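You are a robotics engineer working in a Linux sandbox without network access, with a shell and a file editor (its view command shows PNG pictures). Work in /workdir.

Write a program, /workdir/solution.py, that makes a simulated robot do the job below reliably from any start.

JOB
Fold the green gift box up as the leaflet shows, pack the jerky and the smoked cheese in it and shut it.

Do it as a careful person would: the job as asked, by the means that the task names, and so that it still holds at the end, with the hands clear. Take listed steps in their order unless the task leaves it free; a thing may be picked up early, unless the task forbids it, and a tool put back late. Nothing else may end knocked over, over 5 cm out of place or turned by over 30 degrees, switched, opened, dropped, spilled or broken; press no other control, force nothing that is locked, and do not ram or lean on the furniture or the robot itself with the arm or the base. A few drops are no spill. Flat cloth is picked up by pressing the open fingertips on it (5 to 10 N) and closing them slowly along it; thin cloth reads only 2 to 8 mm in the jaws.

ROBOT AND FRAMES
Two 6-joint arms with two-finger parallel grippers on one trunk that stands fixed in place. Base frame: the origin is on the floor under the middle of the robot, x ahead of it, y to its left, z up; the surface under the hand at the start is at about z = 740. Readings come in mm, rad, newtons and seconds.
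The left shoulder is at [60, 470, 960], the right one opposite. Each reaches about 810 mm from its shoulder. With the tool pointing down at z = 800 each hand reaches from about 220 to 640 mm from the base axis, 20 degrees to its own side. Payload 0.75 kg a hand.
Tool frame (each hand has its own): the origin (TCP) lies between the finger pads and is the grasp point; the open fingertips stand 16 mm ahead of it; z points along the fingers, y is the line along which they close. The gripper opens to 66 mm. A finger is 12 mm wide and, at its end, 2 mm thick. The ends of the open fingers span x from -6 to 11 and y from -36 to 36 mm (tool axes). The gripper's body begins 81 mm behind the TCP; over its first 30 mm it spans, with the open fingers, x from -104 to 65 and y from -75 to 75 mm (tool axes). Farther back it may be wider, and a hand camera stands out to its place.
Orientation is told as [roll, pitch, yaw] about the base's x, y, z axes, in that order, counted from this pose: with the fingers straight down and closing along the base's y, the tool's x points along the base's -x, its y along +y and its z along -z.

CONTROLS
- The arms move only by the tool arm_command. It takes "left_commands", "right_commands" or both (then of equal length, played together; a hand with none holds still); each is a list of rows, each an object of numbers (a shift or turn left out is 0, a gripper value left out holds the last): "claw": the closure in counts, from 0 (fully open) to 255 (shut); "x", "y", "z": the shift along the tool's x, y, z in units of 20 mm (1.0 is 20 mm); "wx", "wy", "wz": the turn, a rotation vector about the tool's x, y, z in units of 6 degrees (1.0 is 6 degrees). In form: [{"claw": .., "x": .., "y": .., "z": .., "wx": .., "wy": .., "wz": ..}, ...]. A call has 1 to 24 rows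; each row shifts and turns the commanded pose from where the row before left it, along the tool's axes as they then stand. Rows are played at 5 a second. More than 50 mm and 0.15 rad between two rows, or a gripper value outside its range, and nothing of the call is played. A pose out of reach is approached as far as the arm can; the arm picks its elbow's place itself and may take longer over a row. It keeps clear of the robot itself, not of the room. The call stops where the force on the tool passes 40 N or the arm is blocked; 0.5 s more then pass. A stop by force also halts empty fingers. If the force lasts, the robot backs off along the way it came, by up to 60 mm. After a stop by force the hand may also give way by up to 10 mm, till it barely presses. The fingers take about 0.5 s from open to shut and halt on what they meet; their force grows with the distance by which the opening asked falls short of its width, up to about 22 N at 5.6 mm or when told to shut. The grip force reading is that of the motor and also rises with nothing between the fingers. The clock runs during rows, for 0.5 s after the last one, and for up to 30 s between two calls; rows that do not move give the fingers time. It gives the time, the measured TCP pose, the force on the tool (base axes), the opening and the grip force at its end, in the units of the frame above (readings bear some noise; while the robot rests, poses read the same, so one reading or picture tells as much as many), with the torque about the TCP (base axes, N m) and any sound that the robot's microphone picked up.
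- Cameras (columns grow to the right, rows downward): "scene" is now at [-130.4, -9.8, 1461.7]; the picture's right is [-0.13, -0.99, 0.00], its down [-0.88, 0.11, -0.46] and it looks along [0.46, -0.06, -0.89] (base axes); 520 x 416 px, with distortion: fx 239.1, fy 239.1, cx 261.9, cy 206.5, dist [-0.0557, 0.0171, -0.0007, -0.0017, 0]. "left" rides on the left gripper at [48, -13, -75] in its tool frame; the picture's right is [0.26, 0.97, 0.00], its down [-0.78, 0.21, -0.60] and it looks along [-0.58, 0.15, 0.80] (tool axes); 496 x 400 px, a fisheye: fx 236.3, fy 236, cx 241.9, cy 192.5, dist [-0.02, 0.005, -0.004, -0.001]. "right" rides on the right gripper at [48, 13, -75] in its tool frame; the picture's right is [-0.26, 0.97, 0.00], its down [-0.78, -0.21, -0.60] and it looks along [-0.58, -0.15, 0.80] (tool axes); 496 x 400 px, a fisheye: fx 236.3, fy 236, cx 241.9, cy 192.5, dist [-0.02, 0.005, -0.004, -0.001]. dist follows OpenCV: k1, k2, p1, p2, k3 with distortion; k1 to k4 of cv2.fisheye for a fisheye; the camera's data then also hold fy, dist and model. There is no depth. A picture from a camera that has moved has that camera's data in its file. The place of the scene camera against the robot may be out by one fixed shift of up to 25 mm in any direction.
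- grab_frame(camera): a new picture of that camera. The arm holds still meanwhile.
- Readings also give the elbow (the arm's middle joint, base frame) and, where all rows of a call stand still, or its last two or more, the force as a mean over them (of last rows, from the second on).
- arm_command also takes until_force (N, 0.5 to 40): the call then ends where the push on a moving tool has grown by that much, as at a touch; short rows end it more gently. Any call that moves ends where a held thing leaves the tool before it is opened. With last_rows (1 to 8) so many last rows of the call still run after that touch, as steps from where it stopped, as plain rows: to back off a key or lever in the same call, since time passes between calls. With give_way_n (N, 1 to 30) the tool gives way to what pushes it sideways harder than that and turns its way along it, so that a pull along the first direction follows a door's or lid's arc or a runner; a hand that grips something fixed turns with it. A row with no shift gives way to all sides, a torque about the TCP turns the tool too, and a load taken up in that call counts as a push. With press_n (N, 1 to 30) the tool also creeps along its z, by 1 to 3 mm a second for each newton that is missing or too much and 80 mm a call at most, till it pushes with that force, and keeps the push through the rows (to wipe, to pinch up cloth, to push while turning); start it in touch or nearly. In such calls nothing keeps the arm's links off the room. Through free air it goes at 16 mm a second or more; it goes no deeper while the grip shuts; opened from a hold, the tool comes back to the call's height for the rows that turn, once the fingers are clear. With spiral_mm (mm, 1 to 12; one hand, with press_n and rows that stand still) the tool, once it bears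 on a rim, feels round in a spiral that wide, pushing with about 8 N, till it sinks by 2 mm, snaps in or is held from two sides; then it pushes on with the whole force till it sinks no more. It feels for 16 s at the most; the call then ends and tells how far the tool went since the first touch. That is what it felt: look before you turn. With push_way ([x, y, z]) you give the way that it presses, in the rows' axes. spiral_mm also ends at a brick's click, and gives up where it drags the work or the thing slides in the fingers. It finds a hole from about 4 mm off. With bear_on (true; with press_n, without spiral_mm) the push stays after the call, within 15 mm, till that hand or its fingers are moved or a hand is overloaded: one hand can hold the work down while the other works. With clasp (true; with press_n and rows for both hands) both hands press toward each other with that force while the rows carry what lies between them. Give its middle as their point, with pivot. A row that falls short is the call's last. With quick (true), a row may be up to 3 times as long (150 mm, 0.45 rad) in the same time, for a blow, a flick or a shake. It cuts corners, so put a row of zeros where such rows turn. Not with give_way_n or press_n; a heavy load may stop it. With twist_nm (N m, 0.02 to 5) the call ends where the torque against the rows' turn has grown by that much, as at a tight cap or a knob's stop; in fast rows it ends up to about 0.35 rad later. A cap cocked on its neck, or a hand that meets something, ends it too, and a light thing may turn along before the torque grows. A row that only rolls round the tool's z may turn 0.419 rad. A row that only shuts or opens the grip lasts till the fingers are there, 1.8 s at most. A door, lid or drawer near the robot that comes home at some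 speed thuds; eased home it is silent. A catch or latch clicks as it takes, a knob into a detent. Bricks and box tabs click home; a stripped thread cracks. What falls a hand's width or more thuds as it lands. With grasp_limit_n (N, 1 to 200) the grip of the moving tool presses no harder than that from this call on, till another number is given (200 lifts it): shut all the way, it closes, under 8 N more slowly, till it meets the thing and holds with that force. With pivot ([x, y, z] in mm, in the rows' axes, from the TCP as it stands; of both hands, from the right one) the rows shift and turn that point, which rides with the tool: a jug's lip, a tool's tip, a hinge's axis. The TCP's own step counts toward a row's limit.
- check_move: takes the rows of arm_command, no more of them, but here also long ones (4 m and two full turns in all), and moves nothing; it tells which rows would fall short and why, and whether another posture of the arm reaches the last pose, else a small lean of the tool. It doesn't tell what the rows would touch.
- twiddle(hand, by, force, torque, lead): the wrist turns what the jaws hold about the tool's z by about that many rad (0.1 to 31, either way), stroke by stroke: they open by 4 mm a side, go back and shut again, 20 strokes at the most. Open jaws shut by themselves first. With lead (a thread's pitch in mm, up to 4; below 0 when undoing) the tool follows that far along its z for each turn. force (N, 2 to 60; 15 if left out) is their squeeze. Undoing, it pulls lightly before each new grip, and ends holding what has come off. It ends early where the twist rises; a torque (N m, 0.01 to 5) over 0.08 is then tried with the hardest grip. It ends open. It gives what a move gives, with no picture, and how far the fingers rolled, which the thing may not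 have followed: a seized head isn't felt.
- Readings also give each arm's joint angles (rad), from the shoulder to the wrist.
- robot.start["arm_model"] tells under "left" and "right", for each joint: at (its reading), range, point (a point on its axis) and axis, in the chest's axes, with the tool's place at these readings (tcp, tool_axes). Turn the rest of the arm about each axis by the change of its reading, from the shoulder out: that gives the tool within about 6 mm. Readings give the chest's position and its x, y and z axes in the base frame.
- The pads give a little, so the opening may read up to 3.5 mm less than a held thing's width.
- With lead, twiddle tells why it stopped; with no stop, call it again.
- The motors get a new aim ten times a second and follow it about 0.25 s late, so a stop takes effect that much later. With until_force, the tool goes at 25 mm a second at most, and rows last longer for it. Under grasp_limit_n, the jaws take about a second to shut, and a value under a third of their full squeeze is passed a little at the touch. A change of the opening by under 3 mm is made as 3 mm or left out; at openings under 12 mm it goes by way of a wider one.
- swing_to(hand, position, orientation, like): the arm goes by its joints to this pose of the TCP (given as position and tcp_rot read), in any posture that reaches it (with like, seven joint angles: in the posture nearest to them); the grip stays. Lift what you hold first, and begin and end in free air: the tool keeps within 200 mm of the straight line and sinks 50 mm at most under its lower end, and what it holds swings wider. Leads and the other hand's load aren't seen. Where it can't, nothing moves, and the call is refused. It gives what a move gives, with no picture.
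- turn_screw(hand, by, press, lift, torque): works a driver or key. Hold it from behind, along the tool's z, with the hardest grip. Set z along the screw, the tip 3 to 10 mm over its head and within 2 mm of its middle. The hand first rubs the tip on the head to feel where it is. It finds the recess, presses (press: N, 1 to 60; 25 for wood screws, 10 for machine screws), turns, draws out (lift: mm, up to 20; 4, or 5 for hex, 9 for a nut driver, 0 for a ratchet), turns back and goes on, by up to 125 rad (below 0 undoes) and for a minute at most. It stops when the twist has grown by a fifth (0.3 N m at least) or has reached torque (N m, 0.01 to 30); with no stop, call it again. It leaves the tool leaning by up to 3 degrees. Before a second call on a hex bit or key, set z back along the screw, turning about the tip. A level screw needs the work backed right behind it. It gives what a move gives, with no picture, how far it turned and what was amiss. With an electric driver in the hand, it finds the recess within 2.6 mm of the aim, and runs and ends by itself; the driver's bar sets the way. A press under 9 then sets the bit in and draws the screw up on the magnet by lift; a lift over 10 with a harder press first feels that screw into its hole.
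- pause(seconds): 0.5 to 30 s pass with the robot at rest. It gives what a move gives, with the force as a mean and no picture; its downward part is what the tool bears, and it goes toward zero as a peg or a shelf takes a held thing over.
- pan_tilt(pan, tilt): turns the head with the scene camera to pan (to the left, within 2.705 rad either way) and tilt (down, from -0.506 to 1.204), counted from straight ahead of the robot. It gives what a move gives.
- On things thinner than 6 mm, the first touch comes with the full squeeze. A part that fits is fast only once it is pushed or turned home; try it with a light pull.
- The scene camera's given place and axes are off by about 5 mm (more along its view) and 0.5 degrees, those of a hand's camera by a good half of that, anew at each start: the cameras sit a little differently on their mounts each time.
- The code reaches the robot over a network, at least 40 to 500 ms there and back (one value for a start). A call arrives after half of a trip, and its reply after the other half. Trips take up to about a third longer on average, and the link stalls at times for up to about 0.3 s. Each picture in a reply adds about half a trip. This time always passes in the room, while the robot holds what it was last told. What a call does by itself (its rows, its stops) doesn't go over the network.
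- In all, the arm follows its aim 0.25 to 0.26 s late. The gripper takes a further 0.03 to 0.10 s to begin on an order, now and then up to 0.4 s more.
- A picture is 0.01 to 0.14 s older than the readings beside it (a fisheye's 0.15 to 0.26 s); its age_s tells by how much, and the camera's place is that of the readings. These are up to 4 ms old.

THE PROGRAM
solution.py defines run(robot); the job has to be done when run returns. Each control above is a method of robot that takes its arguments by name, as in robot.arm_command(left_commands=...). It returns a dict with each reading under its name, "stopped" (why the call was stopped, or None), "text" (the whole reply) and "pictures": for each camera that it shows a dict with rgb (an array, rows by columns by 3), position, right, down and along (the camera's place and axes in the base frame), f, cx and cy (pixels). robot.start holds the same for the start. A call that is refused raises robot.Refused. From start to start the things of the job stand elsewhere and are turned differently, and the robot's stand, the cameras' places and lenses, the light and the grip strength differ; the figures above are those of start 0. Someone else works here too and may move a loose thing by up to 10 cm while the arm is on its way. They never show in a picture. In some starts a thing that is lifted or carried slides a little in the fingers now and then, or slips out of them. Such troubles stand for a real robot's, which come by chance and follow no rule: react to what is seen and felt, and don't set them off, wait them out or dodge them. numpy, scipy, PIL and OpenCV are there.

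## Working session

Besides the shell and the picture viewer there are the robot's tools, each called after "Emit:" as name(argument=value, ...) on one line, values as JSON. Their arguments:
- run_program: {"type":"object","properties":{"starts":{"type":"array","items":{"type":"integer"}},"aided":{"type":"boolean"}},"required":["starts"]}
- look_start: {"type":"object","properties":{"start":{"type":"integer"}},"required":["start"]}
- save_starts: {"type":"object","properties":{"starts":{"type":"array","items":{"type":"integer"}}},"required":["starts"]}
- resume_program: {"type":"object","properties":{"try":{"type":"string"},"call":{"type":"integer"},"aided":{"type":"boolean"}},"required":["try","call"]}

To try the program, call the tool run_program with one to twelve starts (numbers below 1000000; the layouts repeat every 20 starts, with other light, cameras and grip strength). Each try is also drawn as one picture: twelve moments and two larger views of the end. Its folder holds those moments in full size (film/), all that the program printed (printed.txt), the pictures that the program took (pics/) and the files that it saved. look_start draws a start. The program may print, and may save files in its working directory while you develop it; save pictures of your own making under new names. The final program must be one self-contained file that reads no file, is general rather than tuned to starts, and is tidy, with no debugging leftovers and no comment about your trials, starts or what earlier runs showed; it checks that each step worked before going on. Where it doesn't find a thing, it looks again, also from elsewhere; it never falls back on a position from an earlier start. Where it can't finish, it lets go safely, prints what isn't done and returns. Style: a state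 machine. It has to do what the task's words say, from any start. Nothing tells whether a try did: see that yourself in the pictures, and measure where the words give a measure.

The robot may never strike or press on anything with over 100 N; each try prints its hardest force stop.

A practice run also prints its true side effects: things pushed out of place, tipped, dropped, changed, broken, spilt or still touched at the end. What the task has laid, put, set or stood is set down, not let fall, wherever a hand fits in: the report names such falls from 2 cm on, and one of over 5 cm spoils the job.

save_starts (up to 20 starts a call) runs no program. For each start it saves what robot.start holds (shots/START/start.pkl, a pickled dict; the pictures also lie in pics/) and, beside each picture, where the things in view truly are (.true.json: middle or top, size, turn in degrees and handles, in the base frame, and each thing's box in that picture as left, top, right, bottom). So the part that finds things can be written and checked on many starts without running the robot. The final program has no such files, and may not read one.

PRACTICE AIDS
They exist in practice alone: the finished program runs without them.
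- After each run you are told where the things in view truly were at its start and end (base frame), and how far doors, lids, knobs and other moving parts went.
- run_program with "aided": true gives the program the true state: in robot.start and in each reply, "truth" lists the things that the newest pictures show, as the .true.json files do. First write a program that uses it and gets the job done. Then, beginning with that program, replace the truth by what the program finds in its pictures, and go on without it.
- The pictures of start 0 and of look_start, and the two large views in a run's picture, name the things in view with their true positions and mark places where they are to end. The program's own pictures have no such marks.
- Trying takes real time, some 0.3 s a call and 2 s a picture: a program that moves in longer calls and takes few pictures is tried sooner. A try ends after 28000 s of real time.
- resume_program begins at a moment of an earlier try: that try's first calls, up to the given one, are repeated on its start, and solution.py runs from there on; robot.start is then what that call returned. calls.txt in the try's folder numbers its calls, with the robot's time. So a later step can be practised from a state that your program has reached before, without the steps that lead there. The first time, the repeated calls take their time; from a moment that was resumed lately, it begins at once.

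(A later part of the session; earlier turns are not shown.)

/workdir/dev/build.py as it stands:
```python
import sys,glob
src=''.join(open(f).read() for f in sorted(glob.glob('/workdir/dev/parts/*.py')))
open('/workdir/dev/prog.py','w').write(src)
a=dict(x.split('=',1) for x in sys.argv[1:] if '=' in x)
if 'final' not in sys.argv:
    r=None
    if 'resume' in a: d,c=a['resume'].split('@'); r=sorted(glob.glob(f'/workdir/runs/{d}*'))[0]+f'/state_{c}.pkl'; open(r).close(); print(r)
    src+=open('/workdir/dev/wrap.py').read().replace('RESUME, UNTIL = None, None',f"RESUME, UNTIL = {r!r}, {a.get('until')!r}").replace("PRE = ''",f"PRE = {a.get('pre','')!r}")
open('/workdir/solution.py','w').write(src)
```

```bash
cd /workdir; cat dev/parts/3_motion.py; cat dev/wrap.py; cat dev/lg.sh
```

```text
# ---------------------------------------------------------------- moving

# A pose of the point between the fingertips, the force to push with there and the jaws' gap.
Way = namedtuple("Way", "point axes force gap", defaults=(NO_FORCE, None))


def by_finger(point, axes, gap, finger, force=NO_FORCE):
    """The way that puts one fingertip (+1 or -1 along the tool's y) on a point."""
    return Way(point - finger * gap / 2 * axes[:, 1], axes, force, gap)


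def shifted(way, shift):
    return way._replace(point=way.point + shift)


class Arm:
    """One soft arm: where it is, where it is meant to be, and the command that gets it there."""

    STIFFNESS = vec(43, 265, 227, 78, 37, 10.4)           # N m / rad
    SAG = vec(0, 2.61, 3.0, 6.74, 2.32, 0)                # mrad per 100 mm of the hand's lever
    FRICTION = vec(4.6, 0.2, 6.2, 2.1, 1.8, 5.2)          # mrad
    LOAD_FRICTION = vec(0, 2.54, 0.51, 0, 0, 0)           # mrad per 100 mm of the hand's lever

    def __init__(self, name, estimate, reply):
        self.name, self.estimate, self.chain = name, estimate, estimate.chains[name]
        self.read(reply)
        self.gap = OPEN
        self.reset(read_pose(reply, name))

    def read(self, reply):
        joints = np.array(reply[self.name + "_joint angles"])[JOINTS]
        self.q, _ = self.chain.inverse(*read_pose(reply, self.name), joints)
        self.opening = reply[self.name + "_opening"]

    def reset(self, commanded):
        self.commanded, self.aim = commanded, self.q.copy()
        self.sliding, self.push, self.pressing = np.zeros(6), NO_FORCE, False

    def tip(self, q):
        """The true pose of the fingertips when the joints read q."""
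        errors = self.estimate.x[Estimate.ARMS[self.name]]
        position, axes, _, _ = self.chain.forward(q + errors[:6])
        return position + errors[12:] + TIP * axes[:, 2], axes

    def joints(self, point, axes, near=None, slack=8):
        """The joint readings at which the fingertips truly have a pose, or None if out of reach."""
        errors = self.estimate.x[Estimate.ARMS[self.name]]
        position = point - errors[12:] - TIP * axes[:, 2]
        if near is None:
            q, miss = self.chain.posture(position, axes)
        else:
            q, miss = self.chain.inverse(position, axes, near + errors[:6])
        return q - errors[:6] if miss < slack else None

    def yielding(self, force):
        """By how much the joints give way when the fingertips push with a force."""
        _, axes, jacobian, _ = self.chain.forward(self.aim)
        return (jacobian[:3].T + np.cross(jacobian[3:].T, TIP * axes[:, 2])) @ force / 1000 / self.STIFFNESS

    def lag(self, q, sliding):
        """By how much weight and friction keep the joints from their command."""
        position, axes, jacobian, points = self.chain.forward(q)
        levers = np.cross(jacobian[3:].T, position - 100 * axes[:, 2] - points)[:, 2] / 100
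        lag = levers * self.SAG + sliding * (self.FRICTION + np.abs(levers) * self.LOAD_FRICTION)
        lag[1] += 2.6 * np.cross(jacobian[3:, 1], points[2] - points[1])[2] / 100
        return lag / 1000

    def holding_command(self, sliding=0, push=NO_FORCE):
        """The command that bears the arm's weight where it is, as a stop leaves it."""
        return self.chain.forward(self.q + 0.9 * self.lag(self.q, sliding) + self.yielding(push))[:2]

    def trim(self):
        """Takes part of what the fingertips miss their aim by in free air for a drift of the command."""
        position, axes = self.commanded
        self.commanded = position + 0.3 * np.clip(self.tip(self.q)[0] - self.tip(self.aim)[0], -4, 4), axes

    def row(self, step=None):
        """The row of arm_command for a step (joints, push, gap), or for staying as meant."""
        if step is not None:
            if not self.pressing:
                self.sliding = np.clip(self.sliding + (step[0] - self.aim) / 0.0015, -1, 1)
            self.aim, self.push, self.gap = step
        position, axes, _, _ = self.chain.forward(self.aim + self.lag(self.aim, self.sliding) + self.yielding(self.push))
        old_position, old_axes = self.commanded
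        shift, twist = old_axes.T @ (position - old_position), turn_between(old_axes, axes)
        excess = max(1, np.linalg.norm(shift) / 49, np.linalg.norm(twist) / 0.148)
        shift, twist = shift / excess, twist / excess
        self.commanded = old_position + old_axes @ shift, old_axes @ spin(twist)
        values = np.r_[shift / 20, np.degrees(twist) / 6, 255 * np.clip(1 - self.gap / OPEN, 0, 1)]
        return dict(zip(("x", "y", "z", "wx", "wy", "wz", "claw"), values.tolist()))


class Rig:
    """The robot as the job uses it. Ways are given in the frame last set with use()."""

    def __init__(self, robot):
        self.robot = robot
        self.estimate = Estimate(robot.start)
        self.arms = [Arm(hand, self.estimate, robot.start) for hand in ("left", "right")]
        self.clicks, self.last_view, self.last_moved = 0, None, None
        self.use(vec(0, 0, 0))

    def use(self, pose):
        self.origin, self.rotation = vec(*pose[:2], TABLE), turn(Z, pose[2])

    def call(self, control, **arguments):
        try:
            reply = getattr(self.robot, control)(**arguments)
        except self.robot.Refused as refusal:
            raise Trouble(f"{control} was refused: {refusal}") from refusal
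        if "left_position" in reply:
            for arm in self.arms:
                arm.read(reply)
        self.clicks += sum(line.count("click") for line in reply["text"].splitlines() if line.startswith("heard"))
        return reply

    def pause(self, seconds):
        self.call("pause", seconds=seconds)

    def picture(self, camera):
        arm = next((arm for arm in self.arms if arm.name == camera), None)
        picture = self.call("grab_frame", camera=camera)["pictures"][camera]
        self.last_view = self.estimate.view(camera, picture, arm.q if arm else None)
        return self.last_view

    def to_base(self, way):
        return self.origin + self.rotation @ way.point, self.rotation @ way.axes

    def way_at(self, arm, q):
        point, axes = arm.tip(q)
        return Way(self.rotation.T @ (point - self.origin), self.rotation.T @ axes)

    def here(self, arm):
        """Where the fingertips are meant to be."""
        return self.way_at(arm, arm.aim)

    def felt(self, arm):
        """Where the joint readings put the fingertips."""
        return self.way_at(arm, arm.q).point

    def plan(self, arm, ways, step=30, angle=0.1, slack=12):
        """The steps that take the fingertips along straight lines through the ways."""
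        (point, axes), push, gap, q, steps = arm.tip(arm.aim), arm.push, arm.gap, arm.aim, []
        for way in ways:
            new_point, new_axes = self.to_base(way)
            new_push, new_gap = self.rotation @ way.force, gap if way.gap is None else way.gap
            twist = turn_between(axes, new_axes)
            moving = int(max(1, np.ceil(np.linalg.norm(new_point - point) / step), np.ceil(np.linalg.norm(twist) / angle)))
            count = int(max(moving, np.ceil(np.linalg.norm(new_push - push) / 4)))
            for i in range(1, count + 1):
                t = min(i / moving, 1)
                q = arm.joints(point + (new_point - point) * t, axes @ spin(twist * t), q, slack)
                if q is None:
                    raise Trouble(f"the {arm.name} hand cannot reach {new_point.round()}")
                steps.append((q, push + (new_push - push) * i / count, gap + (new_gap - gap) * i / count))
            point, axes, push, gap = new_point, new_axes, new_push, new_gap
        return steps

    def play(self, plans, wait=1, carrying=False, **options):
        """Plays the steps of one or both arms. Card that is let go on purpose is no reason to stop."""
        total, done, resumed = max(map(len, plans.values())), 0, 0
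        self.last_moved = next(iter(plans))
        while done < total:
            arms, count = self.arms if resumed else list(plans), min(16, total - done)
            rows, states = {arm: [] for arm in arms}, []
            for i in range(done, done + count + (wait if done + count == total else 0)):
                for arm in arms:
                    rows[arm].append(arm.row(plans[arm][i] if i < len(plans.get(arm, ())) else None))
                states.append([(arm.aim, arm.sliding) for arm in arms])
            reply = self.call("arm_command", **{arm.name + "_commands": rows[arm] for arm in arms}, **options)
            if not reply["stopped"]:
                for arm in arms:
                    if f"{arm.name} hand out of reach" in reply["text"]:
                        arm.commanded = arm.holding_command(arm.sliding, arm.push)
                done += count
                continue
            row = re.search(r"row (\d+)", reply["stopped"])
            if "left the tool" not in reply["stopped"] or carrying or not row or resumed > 5:
                for arm in self.arms:
                    arm.reset(arm.holding_command())
                raise Trouble("the move was stopped: " + reply["stopped"])
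            played = min(int(row.group(1)), count) - 1
            for arm, state in zip(arms, states[played]):
                arm.aim, arm.sliding = state
            for arm in self.arms:
                arm.commanded = arm.holding_command()
            done, resumed = done + played, resumed + 1

    def go(self, arm, ways, step=30, angle=0.1, slack=12, **options):
        self.play({arm: self.plan(arm, ways, step, angle, slack)}, **options)

    def go_both(self, left_ways, right_ways, step=30, **options):
        self.play({arm: self.plan(arm, ways, step) for arm, ways in zip(self.arms, (left_ways, right_ways))}, **options)

    def travel(self, arm, way, **options):
        """Goes straight to a way through free air, turning the tool the way round that the wrist can.

        Where the straight line leaves the arm's reach, the joints go straight instead.
        """
        point, axes = self.to_base(way)
        goal, start = arm.joints(point, axes), self.here(arm).point
        if goal is None:
            raise Trouble(f"the {arm.name} hand cannot reach {point.round()}")

        def by_joints(t):
            return self.way_at(arm, arm.aim + (goal - arm.aim) * t)._replace(gap=way.gap)

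        samples = [by_joints(t).axes for t in np.linspace(0, 1, 21)]
        sweep = 20 * max(np.linalg.norm(turn_between(a, b)) for a, b in zip(samples, samples[1:]))
        count = int(max(sweep / 0.13, np.linalg.norm(way.point - start) / 40)) + 1
        shares, arm.pressing = np.arange(1, count + 1) / count, False
        try:
            steps = self.plan(arm, [by_joints(t)._replace(point=start + (way.point - start) * t) for t in shares], 45, 0.145, 8)
        except Trouble:
            steps = self.plan(arm, [by_joints(t) for t in shares], 45, 0.145, np.inf)
        self.play({arm: steps}, **options)
        arm.trim()

    def grip(self, arm, limit=200, wait=3, force=NO_FORCE):
        """Shuts the jaws where the hand is and gives the opening that they stop at."""
        self.go(arm, [self.here(arm)._replace(force=force, gap=0)], wait=wait, grasp_limit_n=limit)
        return arm.opening

    def open(self, arm, gap=OPEN):
        self.go(arm, [self.here(arm)._replace(gap=gap)], wait=2)

    def lift(self, arm, height):
        """Takes the push away and goes up, as straight as the arm's reach allows."""
        here = self.here(arm)
        if arm.push.any():
            self.go(arm, [here], wait=0)
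        arm.pressing = False
        self.go(arm, [shifted(here, height * Z)], slack=np.inf, wait=0)

    def press(self, arm, way, force):
        """Sets the fingertips down at a way and presses there, going lower until they bear."""
        arm.pressing = False
        if self.here(arm).point[2] > way.point[2] + 15:
            self.go(arm, [shifted(way, 14 * Z)], 25, wait=0)
        self.go(arm, [way], 5, wait=0)
        arm.pressing, arm.sliding = True, 0.3 * arm.sliding
        for _ in range(3):
            self.go(arm, [way._replace(force=-force * Z)])
            unhindered = way.point[2] - self.way_at(arm, arm.aim + arm.yielding(arm.push)).point[2]
            if way.point[2] - self.felt(arm)[2] < 0.45 * unhindered:
                return
            way = way._replace(point=vec(*way.point[:2], self.felt(arm)[2]))
        raise Trouble(f"the {arm.name} hand found nothing to press on")

    def take_up(self, arm):
        """Makes the robot's commanded pose known, from a little above where the hand is."""
        position, axes, _, _ = arm.chain.forward(arm.q)
        position = position + 12 * Z
        self.call("swing_to", hand=arm.name, position=position.tolist(),
                  orientation=Rotation.from_matrix(axes @ FINGERS_DOWN).as_euler("xyz").tolist())
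        arm.reset((position, axes))




# ======================= development wrapper (not part of the final program)
import pickle, inspect, time, os, traceback
np.set_printoptions(precision=1, suppress=True, linewidth=250)
RESUME, UNTIL = None, None
PRE = ''
TN = {'front': 'front wall', 'top': 'wall top', 'inner': 'inner wall', 'back': 'back wall', 'lid': 'lid', 'flap': 'lid flap'}
SN = {'front': 'F', 'top': 'T', 'inner': 'I', 'back': 'B', 'lid': 'Lid', 'flap': 'Fl'}
for _su, _n in ((FAR, 'right'), (NEAR, 'left')):
    TN['side', _su] = _n + ' side'; TN['wing', _su] = _n + ' lid wing'; SN['side', _su] = _n[0].upper() + 's'; SN['wing', _su] = _n[0].upper() + 'w'
    for _sv, _m in ((FRONT, 'front'), (BACK, 'back')):
        TN['ear', _su, _sv] = f'{_n} {_m} ear'; SN['ear', _su, _sv] = _n[0].upper() + _m[0].upper() + 'e'
D = dict(n=0, T={}, seen=[], clock=0, last={}, rig=None)
def LOG(*a):
    with open('log.txt', 'a') as f: print(*a, file=f)
def where():
    fr = inspect.currentframe(); out = []
    while fr:
        if type(fr.f_locals.get('self')).__name__ == 'Job' and fr.f_code.co_name != 'run': out.append(f'{fr.f_code.co_name}:{fr.f_lineno}')
        fr = fr.f_back
    return out[0] if out else '-'
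def tang(h):
    t = D['T'].get('green gift box ' + TN[h]); return t['now'] if t else None
def tbox():
    b = D['T'].get('green gift box'); return vec(*b['centre'][:2], b['yaw']) if b else None
def I(v): return '[' + ' '.join(f'{x:.0f}' for x in v).replace('-0 ', '0 ') + ']'
_call = Rig.call
def call(self, control, **kw):
    r = _call(self, control, **kw); D['n'] += 1; D['clock'] = r.get('clock', D['clock']); D['rig'] = self
    for t in r.get('truth', []): D['T'][t['name']] = t
    if 'truth' in r: D['seen'] = [t['name'] for t in r['truth']]
    if control in ('arm_command', 'swing_to'):
        t = f"{D['n']:3d} {where()}"
        for a in self.arms:
            if a.name + '_commands' in kw:
                p = self.felt(a); t += f" {a.name[0]}{I(p)} e{I(p - self.here(a).point)} F{I(self.rotation.T @ vec(*r[a.name + '_ft_force']))} o{a.opening:.0f}" + (f"({a.opening:.1f},{r[a.name + '_grip_force']:.1f}N) FTI={tang('front'):.1f}/{tang('top'):.1f}/{tang('inner'):.1f}" if 'latch' in t and a.name == 'right' and tang('top') else '')
                if not a.push.any() and p[2] > 70 and a.opening > 20:
                    with open('flog.txt', 'a') as f: print(a.name, *a.sliding.round(2), *((a.chain.inverse(*a.commanded, a.q)[0] - a.q) * 1000).round(1), *(a.lag(a.aim, a.sliding) * 1000).round(1), *a.q.round(3), file=f)
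        b = tbox()
        if b is not None:
            tb = D['T']['green gift box']
            t += f" box{I(np.r_[(self.rotation.T @ (vec(*tb['centre']) - self.origin)), b[2] - np.degrees(np.arctan2(self.rotation[1, 0], self.rotation[0, 0])), tb['tilt']])}"
            for h in HINGES:
                v = tang(h)
                if v is not None and abs(v - D['last'].get(h, 0)) > 2.5: t += f' {SN[h]}={v:.0f}'; D['last'][h] = v
        extra = [l for l in r['text'].splitlines() if not re.match(r'(clock|left_|right_|chest|head|left joints|right joints|truth|stops so far)', l)]
        LOG(t, *[e[:200] for e in extra])
    return r
Rig.call = call
_picture = Rig.picture
def picture(self, camera):
    got = {}
    v0 = Estimate.view
    def view(s, cam, pic, q=None): got.update(cam=cam, pic=pic, q=q); return v0(s, cam, pic, q)
    Estimate.view = view
    try: v = _picture(self, camera)
    finally: Estimate.view = v0
    v.got = got; dump(v, ()); return v
def dump(v, unsure, x=None, P=None):
    e = D['rig'].estimate
    pickle.dump(dict(v.got, x=e.x.copy(), P=e.spread.copy(), unsure=unsure, T=dict(D['T']), seen=D['seen'], where=where(), chains={h: c.__dict__ for h, c in e.chains.items()}, mounts=e.mounts), open(f"look_{D['n']:03d}.pkl", 'wb'))
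Rig.picture = picture
_observe = Estimate.observe
def observe(self, view, unsure=(), anywhere=False):
    dump(view, unsure); t0 = time.process_time(); ok = _observe(self, view, unsure, anywhere); dt = time.process_time() - t0
    f = self.fit(view, self.x, self.spread, self.x, 0.05); b = tbox()
    t = f"{D['n']:3d} LOOK {view.camera} {ok} n{f.matched} s{f.share:.2f} {dt:.1f}s pose{self.pose}" + (f' err{self.pose - b}' if b is not None else '')
    for h in HINGES:
        v = tang(h)
        if h in unsure or (v is not None and abs(v - self.angle(h)) > 3): t += f' {SN[h]}={self.angle(h):.0f}~{self.doubt(h):.0f}' + (f'/{v:.0f}' + ('' if 'green gift box ' + TN[h] in D['seen'] else '?') if v is not None else '')
    LOG(t); return ok
Estimate.observe = observe
_find = Estimate.find_pack
def find_pack(self, view, name, low, high):
    s, p = _find(self, view, name, low, high); t = D['T'].get(name)
    LOG(f"{D['n']:3d} PACK {view.camera} {name} {s:.2f} {p}", (f"err{p[:2] - t['centre'][:2]} {(p[2] - t['yaw'] + 90) % 180 - 90:.0f}" if t and p is not None else '')); return s, p
Estimate.find_pack = find_pack
def save(job, state):
    e = job.box
    d = dict(state=state, D={k: v for k, v in D.items() if k != 'rig'}, job={k: v for k, v in job.__dict__.items() if k not in ('rig', 'box', 'left', 'right')},
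             est={k: v for k, v in e.__dict__.items() if k != 'chains'}, chains={h: c.__dict__ for h, c in e.chains.items()},
             rig={k: v for k, v in job.rig.__dict__.items() if k not in ('robot', 'estimate', 'arms', 'last_view', 'last_moved')},
             arms=[{k: v for k, v in a.__dict__.items() if k not in ('estimate', 'chain')} for a in job.rig.arms])
    pickle.dump(d, open(f"state_{D['n']}.pkl", 'wb'))
def load(robot, path):
    d = pickle.load(open(path, 'rb'))
    def make(c, dd, **kw): o = c.__new__(c); o.__dict__.update(dd, **kw); return o
    e = make(Estimate, d['est'], chains={h: make(Chain, c) for h, c in d['chains'].items()})
    arms = [make(Arm, a, estimate=e, chain=e.chains[a['name']]) for a in d['arms']]
    rig = make(Rig, d['rig'], robot=robot, estimate=e, arms=arms, last_view=None, last_moved=None); D.update(d['D'], rig=rig)
    return make(Job, d['job'], rig=rig, box=e, left=arms[0], right=arms[1]), d['state']
class Enough(BaseException): pass
def wrap(name):
    f = getattr(Job, name)
    def g(self, *a):
        save(self, (name, *a)); LOG(f"=== {name} {a} call {D['n']} t={D['clock']:.0f}")
        if UNTIL == name: raise Enough
        try: return f(self, *a)
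        except Trouble as t: LOG('!!! TROUBLE', t); print('@', D['n'], end=' '); raise
    setattr(Job, name, g)
for _n in {s[0] for s in Job.STATES}: wrap(_n)
def run(robot):
    try:
        if RESUME: job, state = load(robot, RESUME); exec(PRE); job.run(state)
        else: Job(robot).run()
    except Enough: print('enough')
    except Exception: print(traceback.format_exc()[-700:]); LOG(traceback.format_exc())
    LOG('=== END', D['n'], D['clock'], ' '.join(f'{SN[h]}={tang(h):.0f}' for h in HINGES if tang(h) is not None))
#!/bin/bash
# lg.sh run from to : log lines by call number
f=$(ls -d /workdir/runs/$1*|head -1)/log.txt
awk -v a=$2 -v b=$3 '{n=$1+0; if($1=="==="||$1=="!!!"){if(on)print}else{on=(n>=a&&n<=b); if(on)print}}' $f | sed -E 's/ pose\[[^]]*\]//; s/ [0-9.]+s err/ err/; s/ +/ /g; s/; the commanded.*//; s/-0([] ])/0\1/g; s/\(the readings.*//' | cut -c1-${4:-170}
```

```bash
cd /workdir; cat dev/parts/2_vision.py; dev/lg.sh 071_start60 500 535 200
```

```text
# ---------------------------------------------------------------- seeing

class View:
    """One picture: its lens, its colours against the table's wood, and its green outline."""

    def __init__(self, camera, picture):
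        self.camera = camera
        self.lens = {key: picture[key] for key in ("model", "dist", "f", "fy", "cx", "cy")}
        self.position = vec(*picture["position"])
        self.axes = Rotation.from_matrix(
            np.stack([picture["right"], picture["down"], picture["along"]], 1)).as_matrix()
        self.rgb = cv2.GaussianBlur(picture["rgb"].astype(np.float32), (0, 0), 0.7)
        warmth = self.rgb[..., 0] - self.rgb[..., 2]
        wood = np.median(self.rgb[warmth > 0.6 * np.percentile(warmth, 96)], 0)
        red, green, blue = np.log((self.rgb + 8) / (wood + 8)).transpose(2, 0, 1)
        self.light = np.maximum(red, green)
        self.yellow = (red + green) / 2 - blue
        self.purple = (red + blue) / 2 - green
        self.green = (green - red > 0.3) & (self.purple < -0.1) & (green > -2.1)
        self.woody = (np.abs(self.purple) < 0.1) & (np.abs(self.yellow - 0.08) < 0.2) & (self.light > -1.3)
        self.other = ~self.green & (self.woody | (self.light > -0.45))
        near_green = cv2.dilate(self.green.astype(np.uint8), np.ones((5, 5))) > 0
        self.white = ramp(self.yellow, -0.03, -0.14) * (self.light > -0.45) * ~near_green
        self.trace_outline()

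    def trace_outline(self):
        """Finds the points, with their normals, where green card meets something light."""
        mask = cv2.morphologyEx(self.green.astype(np.uint8), cv2.MORPH_OPEN, np.ones((2, 2)))
        contours, _ = cv2.findContours(mask, cv2.RETR_LIST, cv2.CHAIN_APPROX_NONE)
        points = np.vstack([c[:, 0] for c in contours if len(c) > 30] + [np.zeros((1, 2))])
        soft = cv2.GaussianBlur(mask.astype(np.float32), (0, 0), 2)
        normals = -np.stack([self.sample(np.gradient(soft, axis=a), points) for a in (1, 0)], 1)
        normals /= np.linalg.norm(normals, axis=1, keepdims=True) + 1e-9
        offsets = np.arange(-3.5, 3.6, 0.5)
        across = points[:, None] + normals[:, None] * offsets[:, None]
        profile = self.sample(self.rgb[..., 1] - self.rgb[..., 0], across)
        inside, outside = profile[:, :3].mean(1), profile[:, -3:].mean(1)
        share = np.clip((profile - outside[:, None]) / np.maximum(inside - outside, 1)[:, None], 0, 1)
        points = points + normals * (0.5 * share.sum(1) - 3.75)[:, None]
        keep = (self.sample(self.other, points + 3 * normals) > 0.5) & (inside - outside > 10)
        keep[-1] = True
        self.edges, self.normals = points[keep], normals[keep]
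        self.tree = cKDTree(np.c_[self.edges, 15 * self.normals])

    @staticmethod
    def sample(image, pixels):
        return map_coordinates(image.astype(np.float32), [pixels[..., 1], pixels[..., 0]], order=1)

    def project(self, points, position, axes):
        """The pixels of points in the base frame, with the camera at the given pose."""
        x, y, z = np.moveaxis((points - position) @ axes, -1, 0)
        lens, k = self.lens, self.lens["dist"]
        if lens["model"] == "fisheye":
            radius = np.hypot(x, y) + 1e-9
            angle = np.arctan2(radius, z)
            t = np.minimum(angle, 1.3) ** 2
            scale = angle * (1 + t * (k[0] + t * (k[1] + t * (k[2] + t * k[3])))) / radius
            a, b = x * scale, y * scale
        else:
            x, y = x / np.maximum(z, 1), y / np.maximum(z, 1)
            t = x * x + y * y
            scale = 1 + t * (k[0] + t * (k[1] + t * k[4]))
            a = x * scale + 2 * k[2] * x * y + k[3] * (t + 2 * x * x)
            b = y * scale + 2 * k[3] * x * y + k[2] * (t + 2 * y * y)
        return np.stack([lens["f"] * a + lens["cx"], lens["fy"] * b + lens["cy"]], -1)


Outline = namedtuple("Outline", "points pixels normals gradient panels")
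Fit = namedtuple("Fit", "x spread matched share")


class Estimate:
    """A Kalman filter over the errors of arms and cameras and the pose and folds of the box.

    For each arm it holds six joint offsets, the shift and turn of its camera on the mount and
    the shift of its base. The last six numbers are a picture's own error of pose.
    """

    ARMS = {"left": slice(0, 15), "right": slice(15, 30)}
    SCENE, POSE, FOLDS, JITTER = slice(30, 36), slice(36, 39), slice(39, 53), slice(53, 59)
    ARM_SPREAD = [0.04] * 6 + [3] * 3 + [0.006] * 3 + [3] * 3
    LOOSE = vec(25, 25, 8)
    PAIRS = ("front", "inner"), ("back", "lid")

    def __init__(self, start):
        self.chains = {hand: Chain(start, hand) for hand in self.ARMS}
        self.mounts = {}
        for hand in self.ARMS:
            view, (position, axes) = View(hand, start["pictures"][hand]), read_pose(start, hand)
            self.mounts[hand] = axes.T @ (view.position - position), axes.T @ view.axes
        self.x = np.zeros(59)
        self.spread = np.diag(np.r_[self.ARM_SPREAD * 2, [15] * 3, [0.01] * 3, self.LOOSE,
                                    [0.3] * 14, [0.6] * 3, [0.002] * 3] ** 2)

    @property
    def pose(self):
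        return self.x[self.POSE].copy()

    def index(self, hinge):
        return self.FOLDS.start + HINGES.index(hinge)

    def angle(self, hinge):
        return self.x[self.index(hinge)]

    def doubt(self, hinge):
        return np.sqrt(self.spread[self.index(hinge), self.index(hinge)])

    @staticmethod
    def loosened(spread, where, deviations):
        spread, where = spread.copy(), np.r_[where]
        spread[where, :] = spread[:, where] = 0
        spread[where, where] = np.square(deviations)
        return spread

    def expect(self, hinge, angle, deviation=5.0):
        self.x[self.index(hinge)] = angle
        self.spread = self.loosened(self.spread, self.index(hinge), deviation)

    def expect_pose(self, pose):
        self.x[self.POSE] = pose
        self.spread = self.loosened(self.spread, self.POSE, self.LOOSE)

    def end_calibration(self):
        self.spread = self.loosened(self.spread, slice(0, self.POSE.start), 0)
        self.spread = self.loosened(self.spread, self.JITTER, [1] * 3 + [0.004] * 3)

    def touched(self, hand, q, height):
        """Takes in that the fingertips are at this height with the joints at q."""
        position, axes, jacobian, _ = self.chains[hand].forward(q + self.x[self.ARMS[hand]][:6])
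        row = np.zeros(len(self.x))
        row[self.ARMS[hand]] = np.r_[jacobian[2] + np.cross(jacobian[3:].T, TIP * axes[:, 2])[:, 2],
                                     np.zeros(6), Z]
        error = height - position[2] - TIP * axes[2, 2] - self.x[self.ARMS[hand]][14]
        gain = self.spread @ row / (row @ self.spread @ row + 0.6 ** 2)
        self.x += gain * error
        self.spread -= np.outer(gain, row @ self.spread)

    def view(self, camera, picture, q=None):
        view = View(camera, picture)
        if camera in self.ARMS:
            offset, tilt = self.mounts[camera]
            axes = view.axes @ tilt.T
            view.q, _ = self.chains[camera].inverse(view.position - axes @ offset, axes, q)
        return view

    def camera(self, view, x):
        """The camera's true pose, and how it shifts and turns with each number of x."""
        twists = np.zeros((6, len(x)))
        twists[:, self.JITTER] = np.eye(6)
        if view.camera in self.ARMS:
            errors, (offset, tilt) = x[self.ARMS[view.camera]], self.mounts[view.camera]
            position, axes, jacobian, _ = self.chains[view.camera].forward(view.q + errors[:6])
            lever = axes @ (offset + errors[6:9])
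            jacobian[:3] += np.cross(jacobian[3:].T, lever).T
            twists[:, self.ARMS[view.camera]] = np.c_[jacobian, np.kron(np.eye(2), axes), np.eye(6, 3)]
            position, axes = position + lever + errors[12:], axes @ spin(errors[9:12]) @ tilt
        else:
            twists[:, self.SCENE] = np.eye(6)
            position, axes = view.position + x[self.SCENE][:3], spin(x[self.SCENE][3:]) @ view.axes
        return position + x[self.JITTER][:3], spin(x[self.JITTER][3:]) @ axes, twists

    def placed(self, x):
        """For each panel, the rotation and shift that take it from the blank to the base frame."""
        placed = {"floor": (turn(Z, x[self.POSE][2]), vec(*x[self.POSE][:2], TABLE))}
        for name, angle in zip(HINGES, x[self.FOLDS]):
            panel = PANELS[name]
            rotation, shift = placed[panel.parent]
            fold = turn(np.cross(panel.outward, Z), angle)
            placed[name] = rotation @ fold, shift + rotation @ (panel.hinge - fold @ panel.hinge)
        return placed

    def drawn(self, view, x):
        """The mask of the box's green in the picture, and the rims of the faces that the camera sees.

        The lid's printed outside is not green, nor are the dark rims beside it.
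        """
        def fill(points, value):
            cv2.fillPoly(mask, [np.round(view.project(points, position, axes) * 16).astype(np.int32)], value, shift=4)

        position, axes, _ = self.camera(view, x)
        mask, faces, printed = np.zeros(view.green.shape, np.uint8), [], None
        for name, (rotation, shift) in self.placed(x).items():
            points = RIMS[name][0] @ rotation.T + shift
            side = np.sign((position - points[0]) @ rotation[:, 2])
            points = points + side * CARD / 2 * rotation[:, 2]
            fill(points, 1)
            faces.append((points, RIMS[name][1] @ rotation.T))
            if name == "lid" and side < 0:
                printed = points + np.outer(0.1 * RIMS[name][0][:, 0], rotation[:, 0])
        if printed is not None:
            fill(printed, 0)
        return mask, faces

    def outline(self, view, x):
        """The points of the model that lie on its outline in the picture."""
        position, axes, _ = self.camera(view, x)
        mask, faces = self.drawn(view, x)
        points, directions = (np.vstack(part) for part in zip(*faces))
        panels = np.repeat(np.arange(len(faces)), [len(face[0]) for face in faces])
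        pixels = view.project(points, position, axes)
        slopes = np.stack([view.project(points + 0.1 * e, position, axes) - pixels for e in np.eye(3)], 2) / 0.1
        tangents = np.einsum("nij,nj->ni", slopes, directions)
        normals = tangents[:, ::-1] * [1, -1] / (np.linalg.norm(tangents, axis=1, keepdims=True) + 1e-9)
        ahead, behind = ((view.sample(mask, pixels + s * 2.5 * normals)
                          + view.sample(mask, pixels + s * 4 * normals)) / 2 for s in (1, -1))
        normals[ahead > behind] *= -1
        at_plate = points[:, 0] + (position - points)[:, 0] * np.clip(
            (PLATE_TOP - points[:, 2]) / np.maximum(position[2] - points[:, 2], 1), 0, 1)
        keep = ((np.minimum(ahead, behind) < 0.05) & (np.maximum(ahead, behind) > 0.7)
                & np.all((pixels > 6) & (pixels < np.array(mask.shape[::-1]) - 7), 1)
                & (at_plate > PLATE_EDGE + 12))
        gradient = np.einsum("ni,nij->nj", normals, slopes)
        return Outline(points[keep], pixels[keep], normals[keep], gradient[keep], panels[keep])

    def jacobian(self, view, x, outline):
        """How far each outline point moves along its normal with each number of x."""
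        def by_twist(point):
            return np.c_[outline.gradient, np.cross(outline.points - point, outline.gradient)]
        position, _, twists = self.camera(view, x)
        jacobian, placed = -by_twist(position) @ twists, self.placed(x)
        jacobian[:, self.POSE] = by_twist(placed["floor"][1])[:, [0, 1, 5]] * [1, 1, np.radians(1)]
        for number, name in enumerate(PANELS):
            mine = outline.panels == number
            while name != "floor" and mine.any():
                (rotation, shift), panel = placed[name], PANELS[name]
                axis = rotation @ np.cross(panel.outward, Z) * np.radians(1)
                jacobian[mine, self.index(name)] = by_twist(rotation @ panel.hinge + shift)[mine, 3:] @ axis
                name = panel.parent
        return jacobian

    def fit(self, view, prior, spread, x, slack=1.0):
        """Draws the model's outline, starting at x, onto the outline in the picture."""
        matched, share, narrowed = 0, 0.0, spread
        for _ in range(12):
            outline = self.outline(view, x)
            if len(outline.points) < 10:
                return Fit(prior, spread, 0, 0.0)
            jacobian = self.jacobian(view, x, outline)
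            noise = np.hypot(0.5, 0.8 * np.linalg.norm(outline.gradient, axis=1))
            play = slack * np.sqrt(np.einsum("ni,ij,nj->n", jacobian, spread, jacobian))
            sigma = np.hypot(noise, np.minimum(play, 25 * slack))
            _, nearest = view.tree.query(np.c_[outline.pixels, 15 * outline.normals])
            offsets = view.edges[nearest] - outline.pixels
            errors = np.sum(offsets * outline.normals, 1)
            found = ((np.linalg.norm(offsets, axis=1) < 3 + 3 * sigma)
                     & (np.sum(view.normals[nearest] * outline.normals, 1) > 0.8))
            weights = found / (3 * sigma ** 2) / (1 + (errors / (2 * sigma)) ** 2) ** 2
            narrowed = np.linalg.solve(np.eye(len(x)) + spread @ (jacobian.T * weights) @ jacobian, spread)
            x = prior + narrowed @ (jacobian.T @ (weights * (errors + jacobian @ (x - prior))))
            slack *= 0.6
            good = found & (np.abs(errors) < 2.5 * noise)
            in_sight = good | np.all([view.sample(view.green | view.other, outline.pixels + s * outline.normals) > 0.9
                                      for s in (-5, 5)], 0)
            matched, share = good.sum(), good.sum() / max(in_sight.sum(), 1)
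        return Fit(x, (narrowed + narrowed.T) / 2, matched, share)

    def search(self, view, x, reach, yaws):
        """The best pose of the box on a coarse grid around x."""
        position, axes, _ = self.camera(view, x)
        green, other = (cv2.GaussianBlur(m.astype(np.float32), (0, 0), 1.5) for m in (view.green, view.other))
        steps = np.arange(-reach, reach + 1, 8.0)
        shifts = np.array([(dx, dy, 0) for dx in steps for dy in steps])
        best = -np.inf, x
        for yaw in yaws:
            turned = x.copy()
            turned[self.POSE] += [0, 0, yaw]
            outline = self.outline(view, turned)
            points, gradient = outline.points[::3], outline.gradient[::3]
            outward = 8 * gradient / np.linalg.norm(gradient, axis=1, keepdims=True)
            inner, outer = (view.project(points + s * outward + shifts[:, None], position, axes) for s in (-1, 1))
            scores = np.sum(view.sample(green, inner) * view.sample(other, outer), 1)
            turned[self.POSE] += shifts[scores.argmax()]
            best = max(best, (scores.max(), turned), key=lambda b: b[0])
        return best[1]

    def scan(self, view, x, hinges):
        """Sets one or two folds of x to the angles that cover the picture's green best."""
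        where, costs = [self.index(hinge) for hinge in hinges], []
        ranges = [range(-42 if "flap" in hinge or "ear" in hinge else 0, 131, 6 if len(hinges) == 1 else 9)
                  for hinge in hinges]
        expected, choices = x[where], np.array(list(product(*ranges)), float)
        for angles in choices:
            x[where] = angles
            mask = self.drawn(view, x)[0] > 0
            costs.append(np.count_nonzero(mask & view.other) + np.count_nonzero(~mask & view.green))
        x[where] = choices[np.argmin(costs + 3 * np.abs(choices - expected).sum(1))]

    def observe(self, view, unsure=(), anywhere=False):
        """Takes in a picture and tells whether the box was found in it.

        The folds in unsure are tried through their whole range. A box that is no longer where
        it was is searched for around that place.
        """
        for hinge in unsure:
            self.expect(hinge, self.angle(hinge), 8)
        prior, loose = self.x.copy(), self.loosened(self.spread, self.POSE, self.LOOSE)
        fit = self.fit(view, prior, loose, prior)
        if fit.share < 0.8 or fit.matched < 40:
            reach, yaws = (200, range(-180, 180, 6)) if anywhere else (120, range(-30, 31, 5))
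            moved = self.search(view, prior, reach, yaws)
            other = self.fit(view, moved, loose, moved, 0.4)
            if other.matched * other.share > 1.3 * fit.matched * fit.share:
                fit, prior = other, moved
        pairs = [pair for pair in self.PAIRS if set(pair) <= set(unsure) and fit.share < 0.85]
        for groups in ([[hinge] for hinge in unsure], pairs):
            if groups:
                x, scanned = fit.x.copy(), prior.copy()
                for hinges in groups:
                    self.scan(view, x, hinges)
                where = [self.index(hinge) for hinge in unsure]
                scanned[where] = x[where]
                other = self.fit(view, scanned, loose, x, 0.6)
                if other.matched * other.share > 0.97 * fit.matched * fit.share:
                    fit, prior = other, scanned
        if fit.share < 0.55 or fit.matched < 30:
            return False
        shift = fit.x[self.POSE] - self.pose
        if shift @ np.linalg.solve((fit.spread + self.spread)[self.POSE, self.POSE], shift) < 20:
            prior[self.POSE] = self.pose
            fit = self.fit(view, prior, self.spread, fit.x, 0.1)
        jitter = np.sqrt(np.diag(self.spread)[self.JITTER])
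        self.x, self.spread = fit.x, self.loosened(fit.spread, self.JITTER, jitter)
        self.x[self.JITTER] = 0
        return True

    def from_above(self, view, image, xs, ys, height):
        """An image of the view laid onto a level plane: a row for each x, a column for each y."""
        position, axes, _ = self.camera(view, self.x)
        grid = np.stack(np.meshgrid(xs, ys, [TABLE + height], indexing="ij"), -1)[:, :, 0]
        return view.sample(image, view.project(grid, position, axes))

    def find_pack(self, view, name, low, high):
        """The best match, from 0 to 1, for a pack between two corners, and its x, y and yaw."""
        pack, cell = PACKS[name], 2.0
        if name == "jerky":
            colour = ramp(view.purple, 0.03, 0.12) * ramp(view.light, -0.1, -0.3) * (view.yellow + 2 * view.purple > -0.05)
        else:
            colour = ramp(view.yellow, 0.05, 0.2) * ramp(view.light, -0.6, -0.25) * ramp(view.purple, 0.01, -0.03) * ~view.green
        xs, ys = (np.arange(a - 70, b + 71, cell) for a, b in zip(low, high))
        body = self.from_above(view, colour, xs, ys, 0.65 * pack.height)
        label = self.from_above(view, view.white, xs, ys, pack.height)
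        dx, dy = np.mgrid[-35:36, -35:36] * cell
        best = 0.0, None
        for yaw in range(0, 180, 3):
            def inside(length, width):
                along, across = dx * cos(yaw) + dy * sin(yaw), dy * cos(yaw) - dx * sin(yaw)
                return (np.clip((length / 2 - abs(along)) / cell + 0.5, 0, 1)
                        * np.clip((width / 2 - abs(across)) / cell + 0.5, 0, 1))
            whole, middle = inside(pack.length, pack.width), inside(pack.length * 0.55, pack.width * 0.45)
            ring, around = whole - middle, inside(pack.length + 20, pack.width + 20) - whole
            shape = cv2.filter2D(body, -1, ring / ring.sum() - around / around.sum()).clip(0)
            labelled = cv2.filter2D(label, -1, middle / middle.sum() - ring / ring.sum()).clip(0)
            score = (shape ** 0.65 * labelled ** 0.35)[35:-35, 35:-35]
            i, j = np.unravel_index(score.argmax(), score.shape)
            if score[i, j] > best[0]:
                best = score[i, j], vec(xs[i + 35], ys[j + 35], yaw)
        return best


500 pack:1753 r[31 4 76] e[0 -2 -2] F[-10 -16 -1] o44 box[-6 -5 1 0 0]
501 put:1634 r[31 4 28] e[0 -2 -1] F[1 2 2] o44 box[-6 -5 1 0 0]
502 put:1635 r[30 4 10] e[-1 -2 0] F[-9 -13 6] o44 box[-6 -5 1 0 0]
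503 put:1636 r[30 3 7] e[-1 -3 -4] F[-7 -10 2] o53 box[-6 -5 1 0 0]
504 put:1637 r[31 6 94] e[0 0 -1] F[0 -1 -6] o53 box[-6 -5 1 0 0]
505 look:973 r[3 -114 130] e[3 1 0] F[7 10 -2] o66 box[-6 -5 1 0 0]
507 LOOK right True n217 s0.94 err[4.9 5.2 0.3] B=28~1/30 Fl=57~1/68 RBe=94~2/90
507 PACK right smoked cheese 0.80 [376.9 8.2 90. ] err[ 6.9 11.2] 0
507 PACK right jerky 0.02 [376.9 4.2 90. ] err[ -4.1 319.2] -84
=== pack ('jerky',) call 507 t=1072
508 look:973 r[3 -115 130] e[3 0 0] F[8 10 -1] o66 box[-5 -5 1 0 0]
510 LOOK right True n221 s0.94 err[4.7 5. 0.3] B=28~1/30 Fl=57~1/68 RBe=94~2/90
510 PACK right smoked cheese 0.80 [376.7 8. 90. ] err[ 6.7 11. ] 0
510 PACK right jerky 0.02 [376.7 4. 90. ] err[ -4.3 319. ] -84
511 rest:966 r[311 -320 201] e[1 0 1] F[6 4 0] o66 box[336 -9 1 0 0]
512 PACK scene jerky 0.79 [ 390. -314. 174.] err[9. 1.] 0
513 close_look:1605 r[325 -344 75] e[-1 0 0] F[0 1 4] o66 box[336 -9 1 0 0]
515 PACK right jerky 0.84 [ 388. -312. 174.] err[7. 3.] 0
516 pick:1622 r[385 -313 67] e[-3 -1 0] F[-7 -4 1] o66 box[336 -9 1 0 0]
517 pick:1623 r[393 -311 20] e[5 1 13] F[-3 -4 25] o66 box[336 -9 1 0 0]
518 pick:1624 r[387 -311 8] e[-1 1 1] F[1 1 2] o0 box[336 -9 1 0 0]
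!!! TROUBLE the jerky is not between the fingers
519 draw_back:952 r[388 -310 37] e[0 2 0] F[-1 0 -4] o0 box[336 -9 1 0 0]
520 draw_back:953 r[388 -311 107] e[0 1 0] F[0 -2 -4] o0 box[336 -9 1 0 0]
521 let_go:943 box[336 -9 1 0 0]
522 rest:965 r[381 -315 109] e[-1 0 -1] F[-2 -1 -4] o0 box[336 -9 1 0 0]
523 rest:966 r[310 -320 199] e[0 0 -1] F[6 3 0] o66 box[336 -9 1 0 0]
524 draw_back:956 l[-50 424 220] e[-1 0 0] F[2 -1 -1] o66 box[-5 -5 1 0 0]
525 let_go:943 box[-5 -5 1 0 0]
526 rest:966 l[290 420 221] e[0 0 1] F[4 -2 3] o66 box[336 -9 1 0 0]
=== pack ('jerky',) call 526 t=1112
527 look:973 r[-1 -117 129] e[-1 -2 -1] F[-7 -9 0] o66 box[-5 -5 1 0 0]
529 LOOK right True n208 s0.90 err[4.2 5.4 0.2] B=27~1/30 Fl=57~1/68 RBe=95~2/90
529 PACK right smoked cheese 0.81 [376.2 8.4 90. ] err[ 6.2 11.4] 0
529 PACK right jerky 0.02 [376.2 4.4 90. ] err[ 64.2 332.4] -82
530 rest:966 r[310 -321 201] e[0 -1 1] F[6 3 0] o66 box[336 -9 1 0 0]
531 PACK scene jerky 0.82 [ 318. -328. 171.] err[6. 0.] -1
532 close_look:1605 r[258 -362 79] e[-2 0 4] F[1 1 4] o66 box[336 -9 1 0 0]
534 PACK right jerky 0.83 [ 320. -326. 171.] err[8. 2.] -1
535 pick:1622 r[319 -326 65] e[-1 0 -2] F[-6 -4 1] o66 box[336 -9 1 0 0]
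```

```bash
cd /workdir; python3 dev/build.py resume=071_start60@507; grep -n "===\|!!!" runs/071_start66/log.txt | head -12
```

```text
/workdir/runs/071_start60/state_507.pkl
1:=== find_blank () call 0 t=0
7:=== calibrate ('right',) call 5 t=7
23:=== calibrate ('left',) call 27 t=58
46:=== lay_out () call 56 t=130
75:=== make_room () call 91 t=196
86:!!! TROUBLE the jerky is not between the fingers
95:=== make_room () call 111 t=242
114:=== loosen_inner_wall () call 131 t=284
133:=== raise_side (1,) call 151 t=325
171:=== raise_side (-1,) call 194 t=416
227:=== fold_ears (1,) call 256 t=542
267:=== fold_ears (-1,) call 299 t=651
```

Emit:
resume_program(try="071_start60", call=507, aided=true)

```text
start 60: the program ran to its end; ended at 1265 s after 97 calls; force stops 0; side effects: none; picture: runs/072_start60/film.png
truly, at the start (base frame, mm): green gift box middle [338.0, 16.0, 741.0], turned 1.0 degrees; jerky middle [381.0, -315.0, 750.0], turned 174.0 degrees; green gift box inside top [338.0, 17.0, 743.0], turned 1.0 degrees; smoked cheese middle [466.0, -228.0, 751.0], turned 161.0 degrees; green gift box inner wall middle [340.0, -152.0, 741.0], turned to -0.0 degrees (shut 90.0, open 0.0); breaker points middle [333.0, -513.0, 748.0], turned -90.0 degrees; condenser middle [408.0, -513.0, 748.0], turned -90.0 degrees; green gift box wall top middle [340.0, -122.0, 741.0], turned to -0.0 degrees (shut 90.0, open 0.0); green gift box left side middle [224.0, 14.0, 741.0], turned to -0.0 degrees (shut 90.0, open 0.0); green gift box front wall middle [339.0, -93.0, 741.0], turned to -0.0 degrees (shut 90.0, open 0.0); green gift box back wall middle [336.0, 124.0, 741.0], turned to -0.0 degrees (shut 90.0, open 0.0); green gift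 box left back ear middle [223.0, 122.0, 741.0], turned to 0.0 degrees (shut 90.0, open 0.0); green gift box left front ear middle [226.0, -93.0, 741.0], turned to -0.0 degrees (shut 90.0, open 0.0); green gift box right side middle [451.0, 17.0, 741.0], turned to -0.0 degrees (shut 90.0, open 0.0); green gift box right front ear middle [452.0, -90.0, 741.0], turned to -0.0 degrees (shut 90.0, open 0.0); green gift box right back ear middle [449.0, 125.0, 741.0], turned to 0.0 degrees (shut 90.0, open 0.0)
truly, at the end (base frame, mm): green gift box middle [334.0, -9.0, 741.0], turned 0.0 degrees; smoked cheese middle [369.0, -1.0, 754.0], turned -91.0 degrees; breaker points middle [333.0, -513.0, 748.0], turned -90.0 degrees; green gift box wall top middle [333.0, -87.0, 795.0], turned to 87.1 degrees (shut 90.0, open 0.0); green gift box front wall middle [333.0, -90.0, 768.0], turned to 89.5 degrees (shut 90.0, open 0.0); condenser middle [408.0, -513.0, 748.0], turned -90.0 degrees; green gift box inner wall middle [334.0, -83.0, 769.0], turned to 92.1 degrees (shut 90.0, open 0.0); green gift box lid flap middle [334.0, -79.0, 772.0], turned to 87.4 degrees (shut 90.0, open 0.0); green gift box lid middle [334.0, -2.0, 794.0], turned to 92.4 degrees (shut 90.0, open 0.0); breaker plate middle [359.0, -610.0, 749.0], turned -90.0 degrees; green gift box left lid wing middle [251.0, -4.0, 774.0], turned to 88.0 degrees (shut 90.0, open 0.0); green gift box left side middle [247.0, -8.0, 768.0], turned to 89.3 degrees (shut 90.0, open 0.0); green gift box right lid wing middle [417.0, -6.0, 774.0], turned to 88.0 degrees (shut 90.0, open 0.0); green gift box right side middle [421.0, -9.0, 768.0], turned to 89.3 degrees (shut 90.0, open 0.0); green gift box back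 wall middle [335.0, 74.0, 768.0], turned to 87.8 degrees (shut 90.0, open 0.0); green gift box left back ear middle [277.0, 70.0, 768.0], turned to 89.6 degrees (shut 90.0, open 0.0)
truly, parts that move: green gift box inner wall turns from 90 (shut) to 0 (open) degrees: -0 at the start, -0.1 to 122.1 on the way, 92.1 at the end; green gift box wall top turns from 90 (shut) to 0 (open) degrees: -0 at the start, -2.5 to 89.3 on the way, 87.1 at the end; green gift box left side turns from 90 (shut) to 0 (open) degrees: -0 at the start, -0 to 148.8 on the way, 89.3 at the end; green gift box front wall turns from 90 (shut) to 0 (open) degrees: -0 at the start, -7.1 to 90.5 on the way, 89.5 at the end; green gift box back wall turns from 90 (shut) to 0 (open) degrees: -0 at the start, -1.8 to 90.5 on the way, 87.8 at the end; green gift box left back ear turns from 90 (shut) to 0 (open) degrees: 0 at the start, -35.7 to 161 on the way, 89.6 at the end; green gift box left front ear turns from 90 (shut) to 0 (open) degrees: -0 at the start, -35.7 to 142 on the way, 89.6 at the end; green gift box right side turns from 90 (shut) to 0 (open) degrees: -0 at the start, -0 to 156.9 on the way, 89.3 at the end
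@ 520 pack: the jerky is not between the fingers
The box is folded, packed and shut.
```

```bash
cd /workdir; dev/lg.sh 072_start60 507 548 200
```

```text
508 look:979 r[3 -115 130] e[3 0 0] F[9 10 -2] o66 box[-5 -5 1 0 0]
510 LOOK right True n207 s0.95 err[4.8 5.1 0.3] B=28~1/30 Fl=57~1/68 RBe=95~2/90
510 PACK right smoked cheese 0.80 [376.8 8.1 90. ] err[ 6.8 11.1] 0
510 PACK right jerky 0.02 [376.8 4.1 90. ] err[ -4.2 319.1] -84
511 rest:972 r[311 -320 201] e[1 0 1] F[6 4 0] o66 box[336 -9 1 0 0]
512 PACK scene jerky 0.79 [ 390. -314. 174.] err[9. 1.] 0
513 close_look:1611 r[325 -344 75] e[-2 0 0] F[-1 0 3] o66 box[336 -9 1 0 0]
515 PACK right jerky 0.83 [ 388. -312. 174.] err[7. 3.] 0
516 pick:1628 r[386 -312 68] e[-2 0 1] F[-8 -6 0] o66 box[336 -9 1 0 0]
518 PACK right jerky 0.72 [ 384. -314. 174.] err[3. 1.] 0
519 pick:1635 r[396 -312 20] e[8 0 13] F[-3 -4 24] o66 box[336 -9 1 0 0]
520 pick:1636 r[387 -311 7] e[-1 1 0] F[3 1 1] o0 box[336 -9 1 0 0]
!!! TROUBLE the jerky is not between the fingers
521 draw_back:958 r[388 -311 37] e[0 1 0] F[-2 0 -5] o0 box[336 -9 1 0 0]
522 draw_back:959 r[388 -311 107] e[0 1 0] F[-1 -1 -6] o0 box[336 -9 1 0 0]
523 let_go:949 box[336 -9 1 0 0]
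524 rest:971 r[381 -314 109] e[-1 0 -1] F[-1 -1 -5] o0 box[336 -9 1 0 0]
525 rest:972 r[310 -320 199] e[0 0 -1] F[7 4 0] o66 box[336 -9 1 0 0]
526 draw_back:962 l[-50 424 220] e[-1 0 0] F[2 -2 -2] o66 box[-5 -5 1 0 0]
527 let_go:949 box[-5 -5 1 0 0]
528 rest:972 l[289 421 220] e[-1 1 0] F[7 -2 1] o66 box[336 -9 1 0 0]
=== pack ('jerky',) call 528 t=1111
529 look:979 r[-1 -117 130] e[-1 -2 0] F[-8 -9 0] o66 box[-5 -5 1 0 0]
531 LOOK right True n190 s0.90 err[4.7 5.3 0.2] B=28~1/30 Fl=57~1/68 RBe=95~2/90
531 PACK right smoked cheese 0.81 [376.7 8.3 90. ] err[ 6.7 11.3] 0
531 PACK right jerky 0.02 [376.7 4.3 90. ] err[ 70.7 336.3] -83
532 rest:972 r[309 -321 201] e[-1 -1 1] F[7 5 0] o66 box[336 -9 1 0 0]
533 PACK scene jerky 0.80 [ 312. -330. 174.] err[6. 2.] 1
534 close_look:1611 r[259 -364 78] e[-1 0 3] F[1 2 4] o66 box[336 -9 1 0 0]
536 PACK right jerky 0.83 [ 312. -328. 174.] err[6. 4.] 1
537 pick:1628 r[311 -327 66] e[-1 1 -1] F[-6 -5 1] o66 box[336 -9 1 0 0]
539 PACK right jerky 0.67 [ 310. -330. 174.] err[4. 2.] 1
540 pick:1635 r[312 -327 6] e[0 1 -1] F[2 0 3] o66 box[336 -9 1 0 0]
541 pick:1636 r[310 -327 5] e[-2 1 -2] F[1 1 3] o50 box[336 -9 1 0 0]
542 pick:1638 r[309 -327 35] e[-3 1 -4] F[-2 -1 -7] o50 box[336 -9 1 0 0]
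543 LOOK scene True n331 s0.89 err[5.8 4.8 0.2] Lid=3~1/-1 Fl=57~1/68 RBe=95~2/90?
544 pack:1763 r[-32 -178 37] e[-1 -3 -2] F[-5 -6 2] o50 box[-6 -5 1 0 0]
545 pack:1764 r[-31 -175 76] e[0 0 -3] F[0 -1 -6] o50 box[-6 -5 1 0 0]
546 pack:1765 r[-30 6 76] e[0 0 -3] F[-8 -14 0] o50 box[-6 -5 1 0 0]
547 put:1646 r[-29 6 26] e[1 0 -2] F[2 2 2] o50 box[-6 -5 1 0 0]
548 put:1647 r[-30 5 8] e[0 -1 -3] F[-1 -3 5] o50 box[-6 -5 1 0 0]
```

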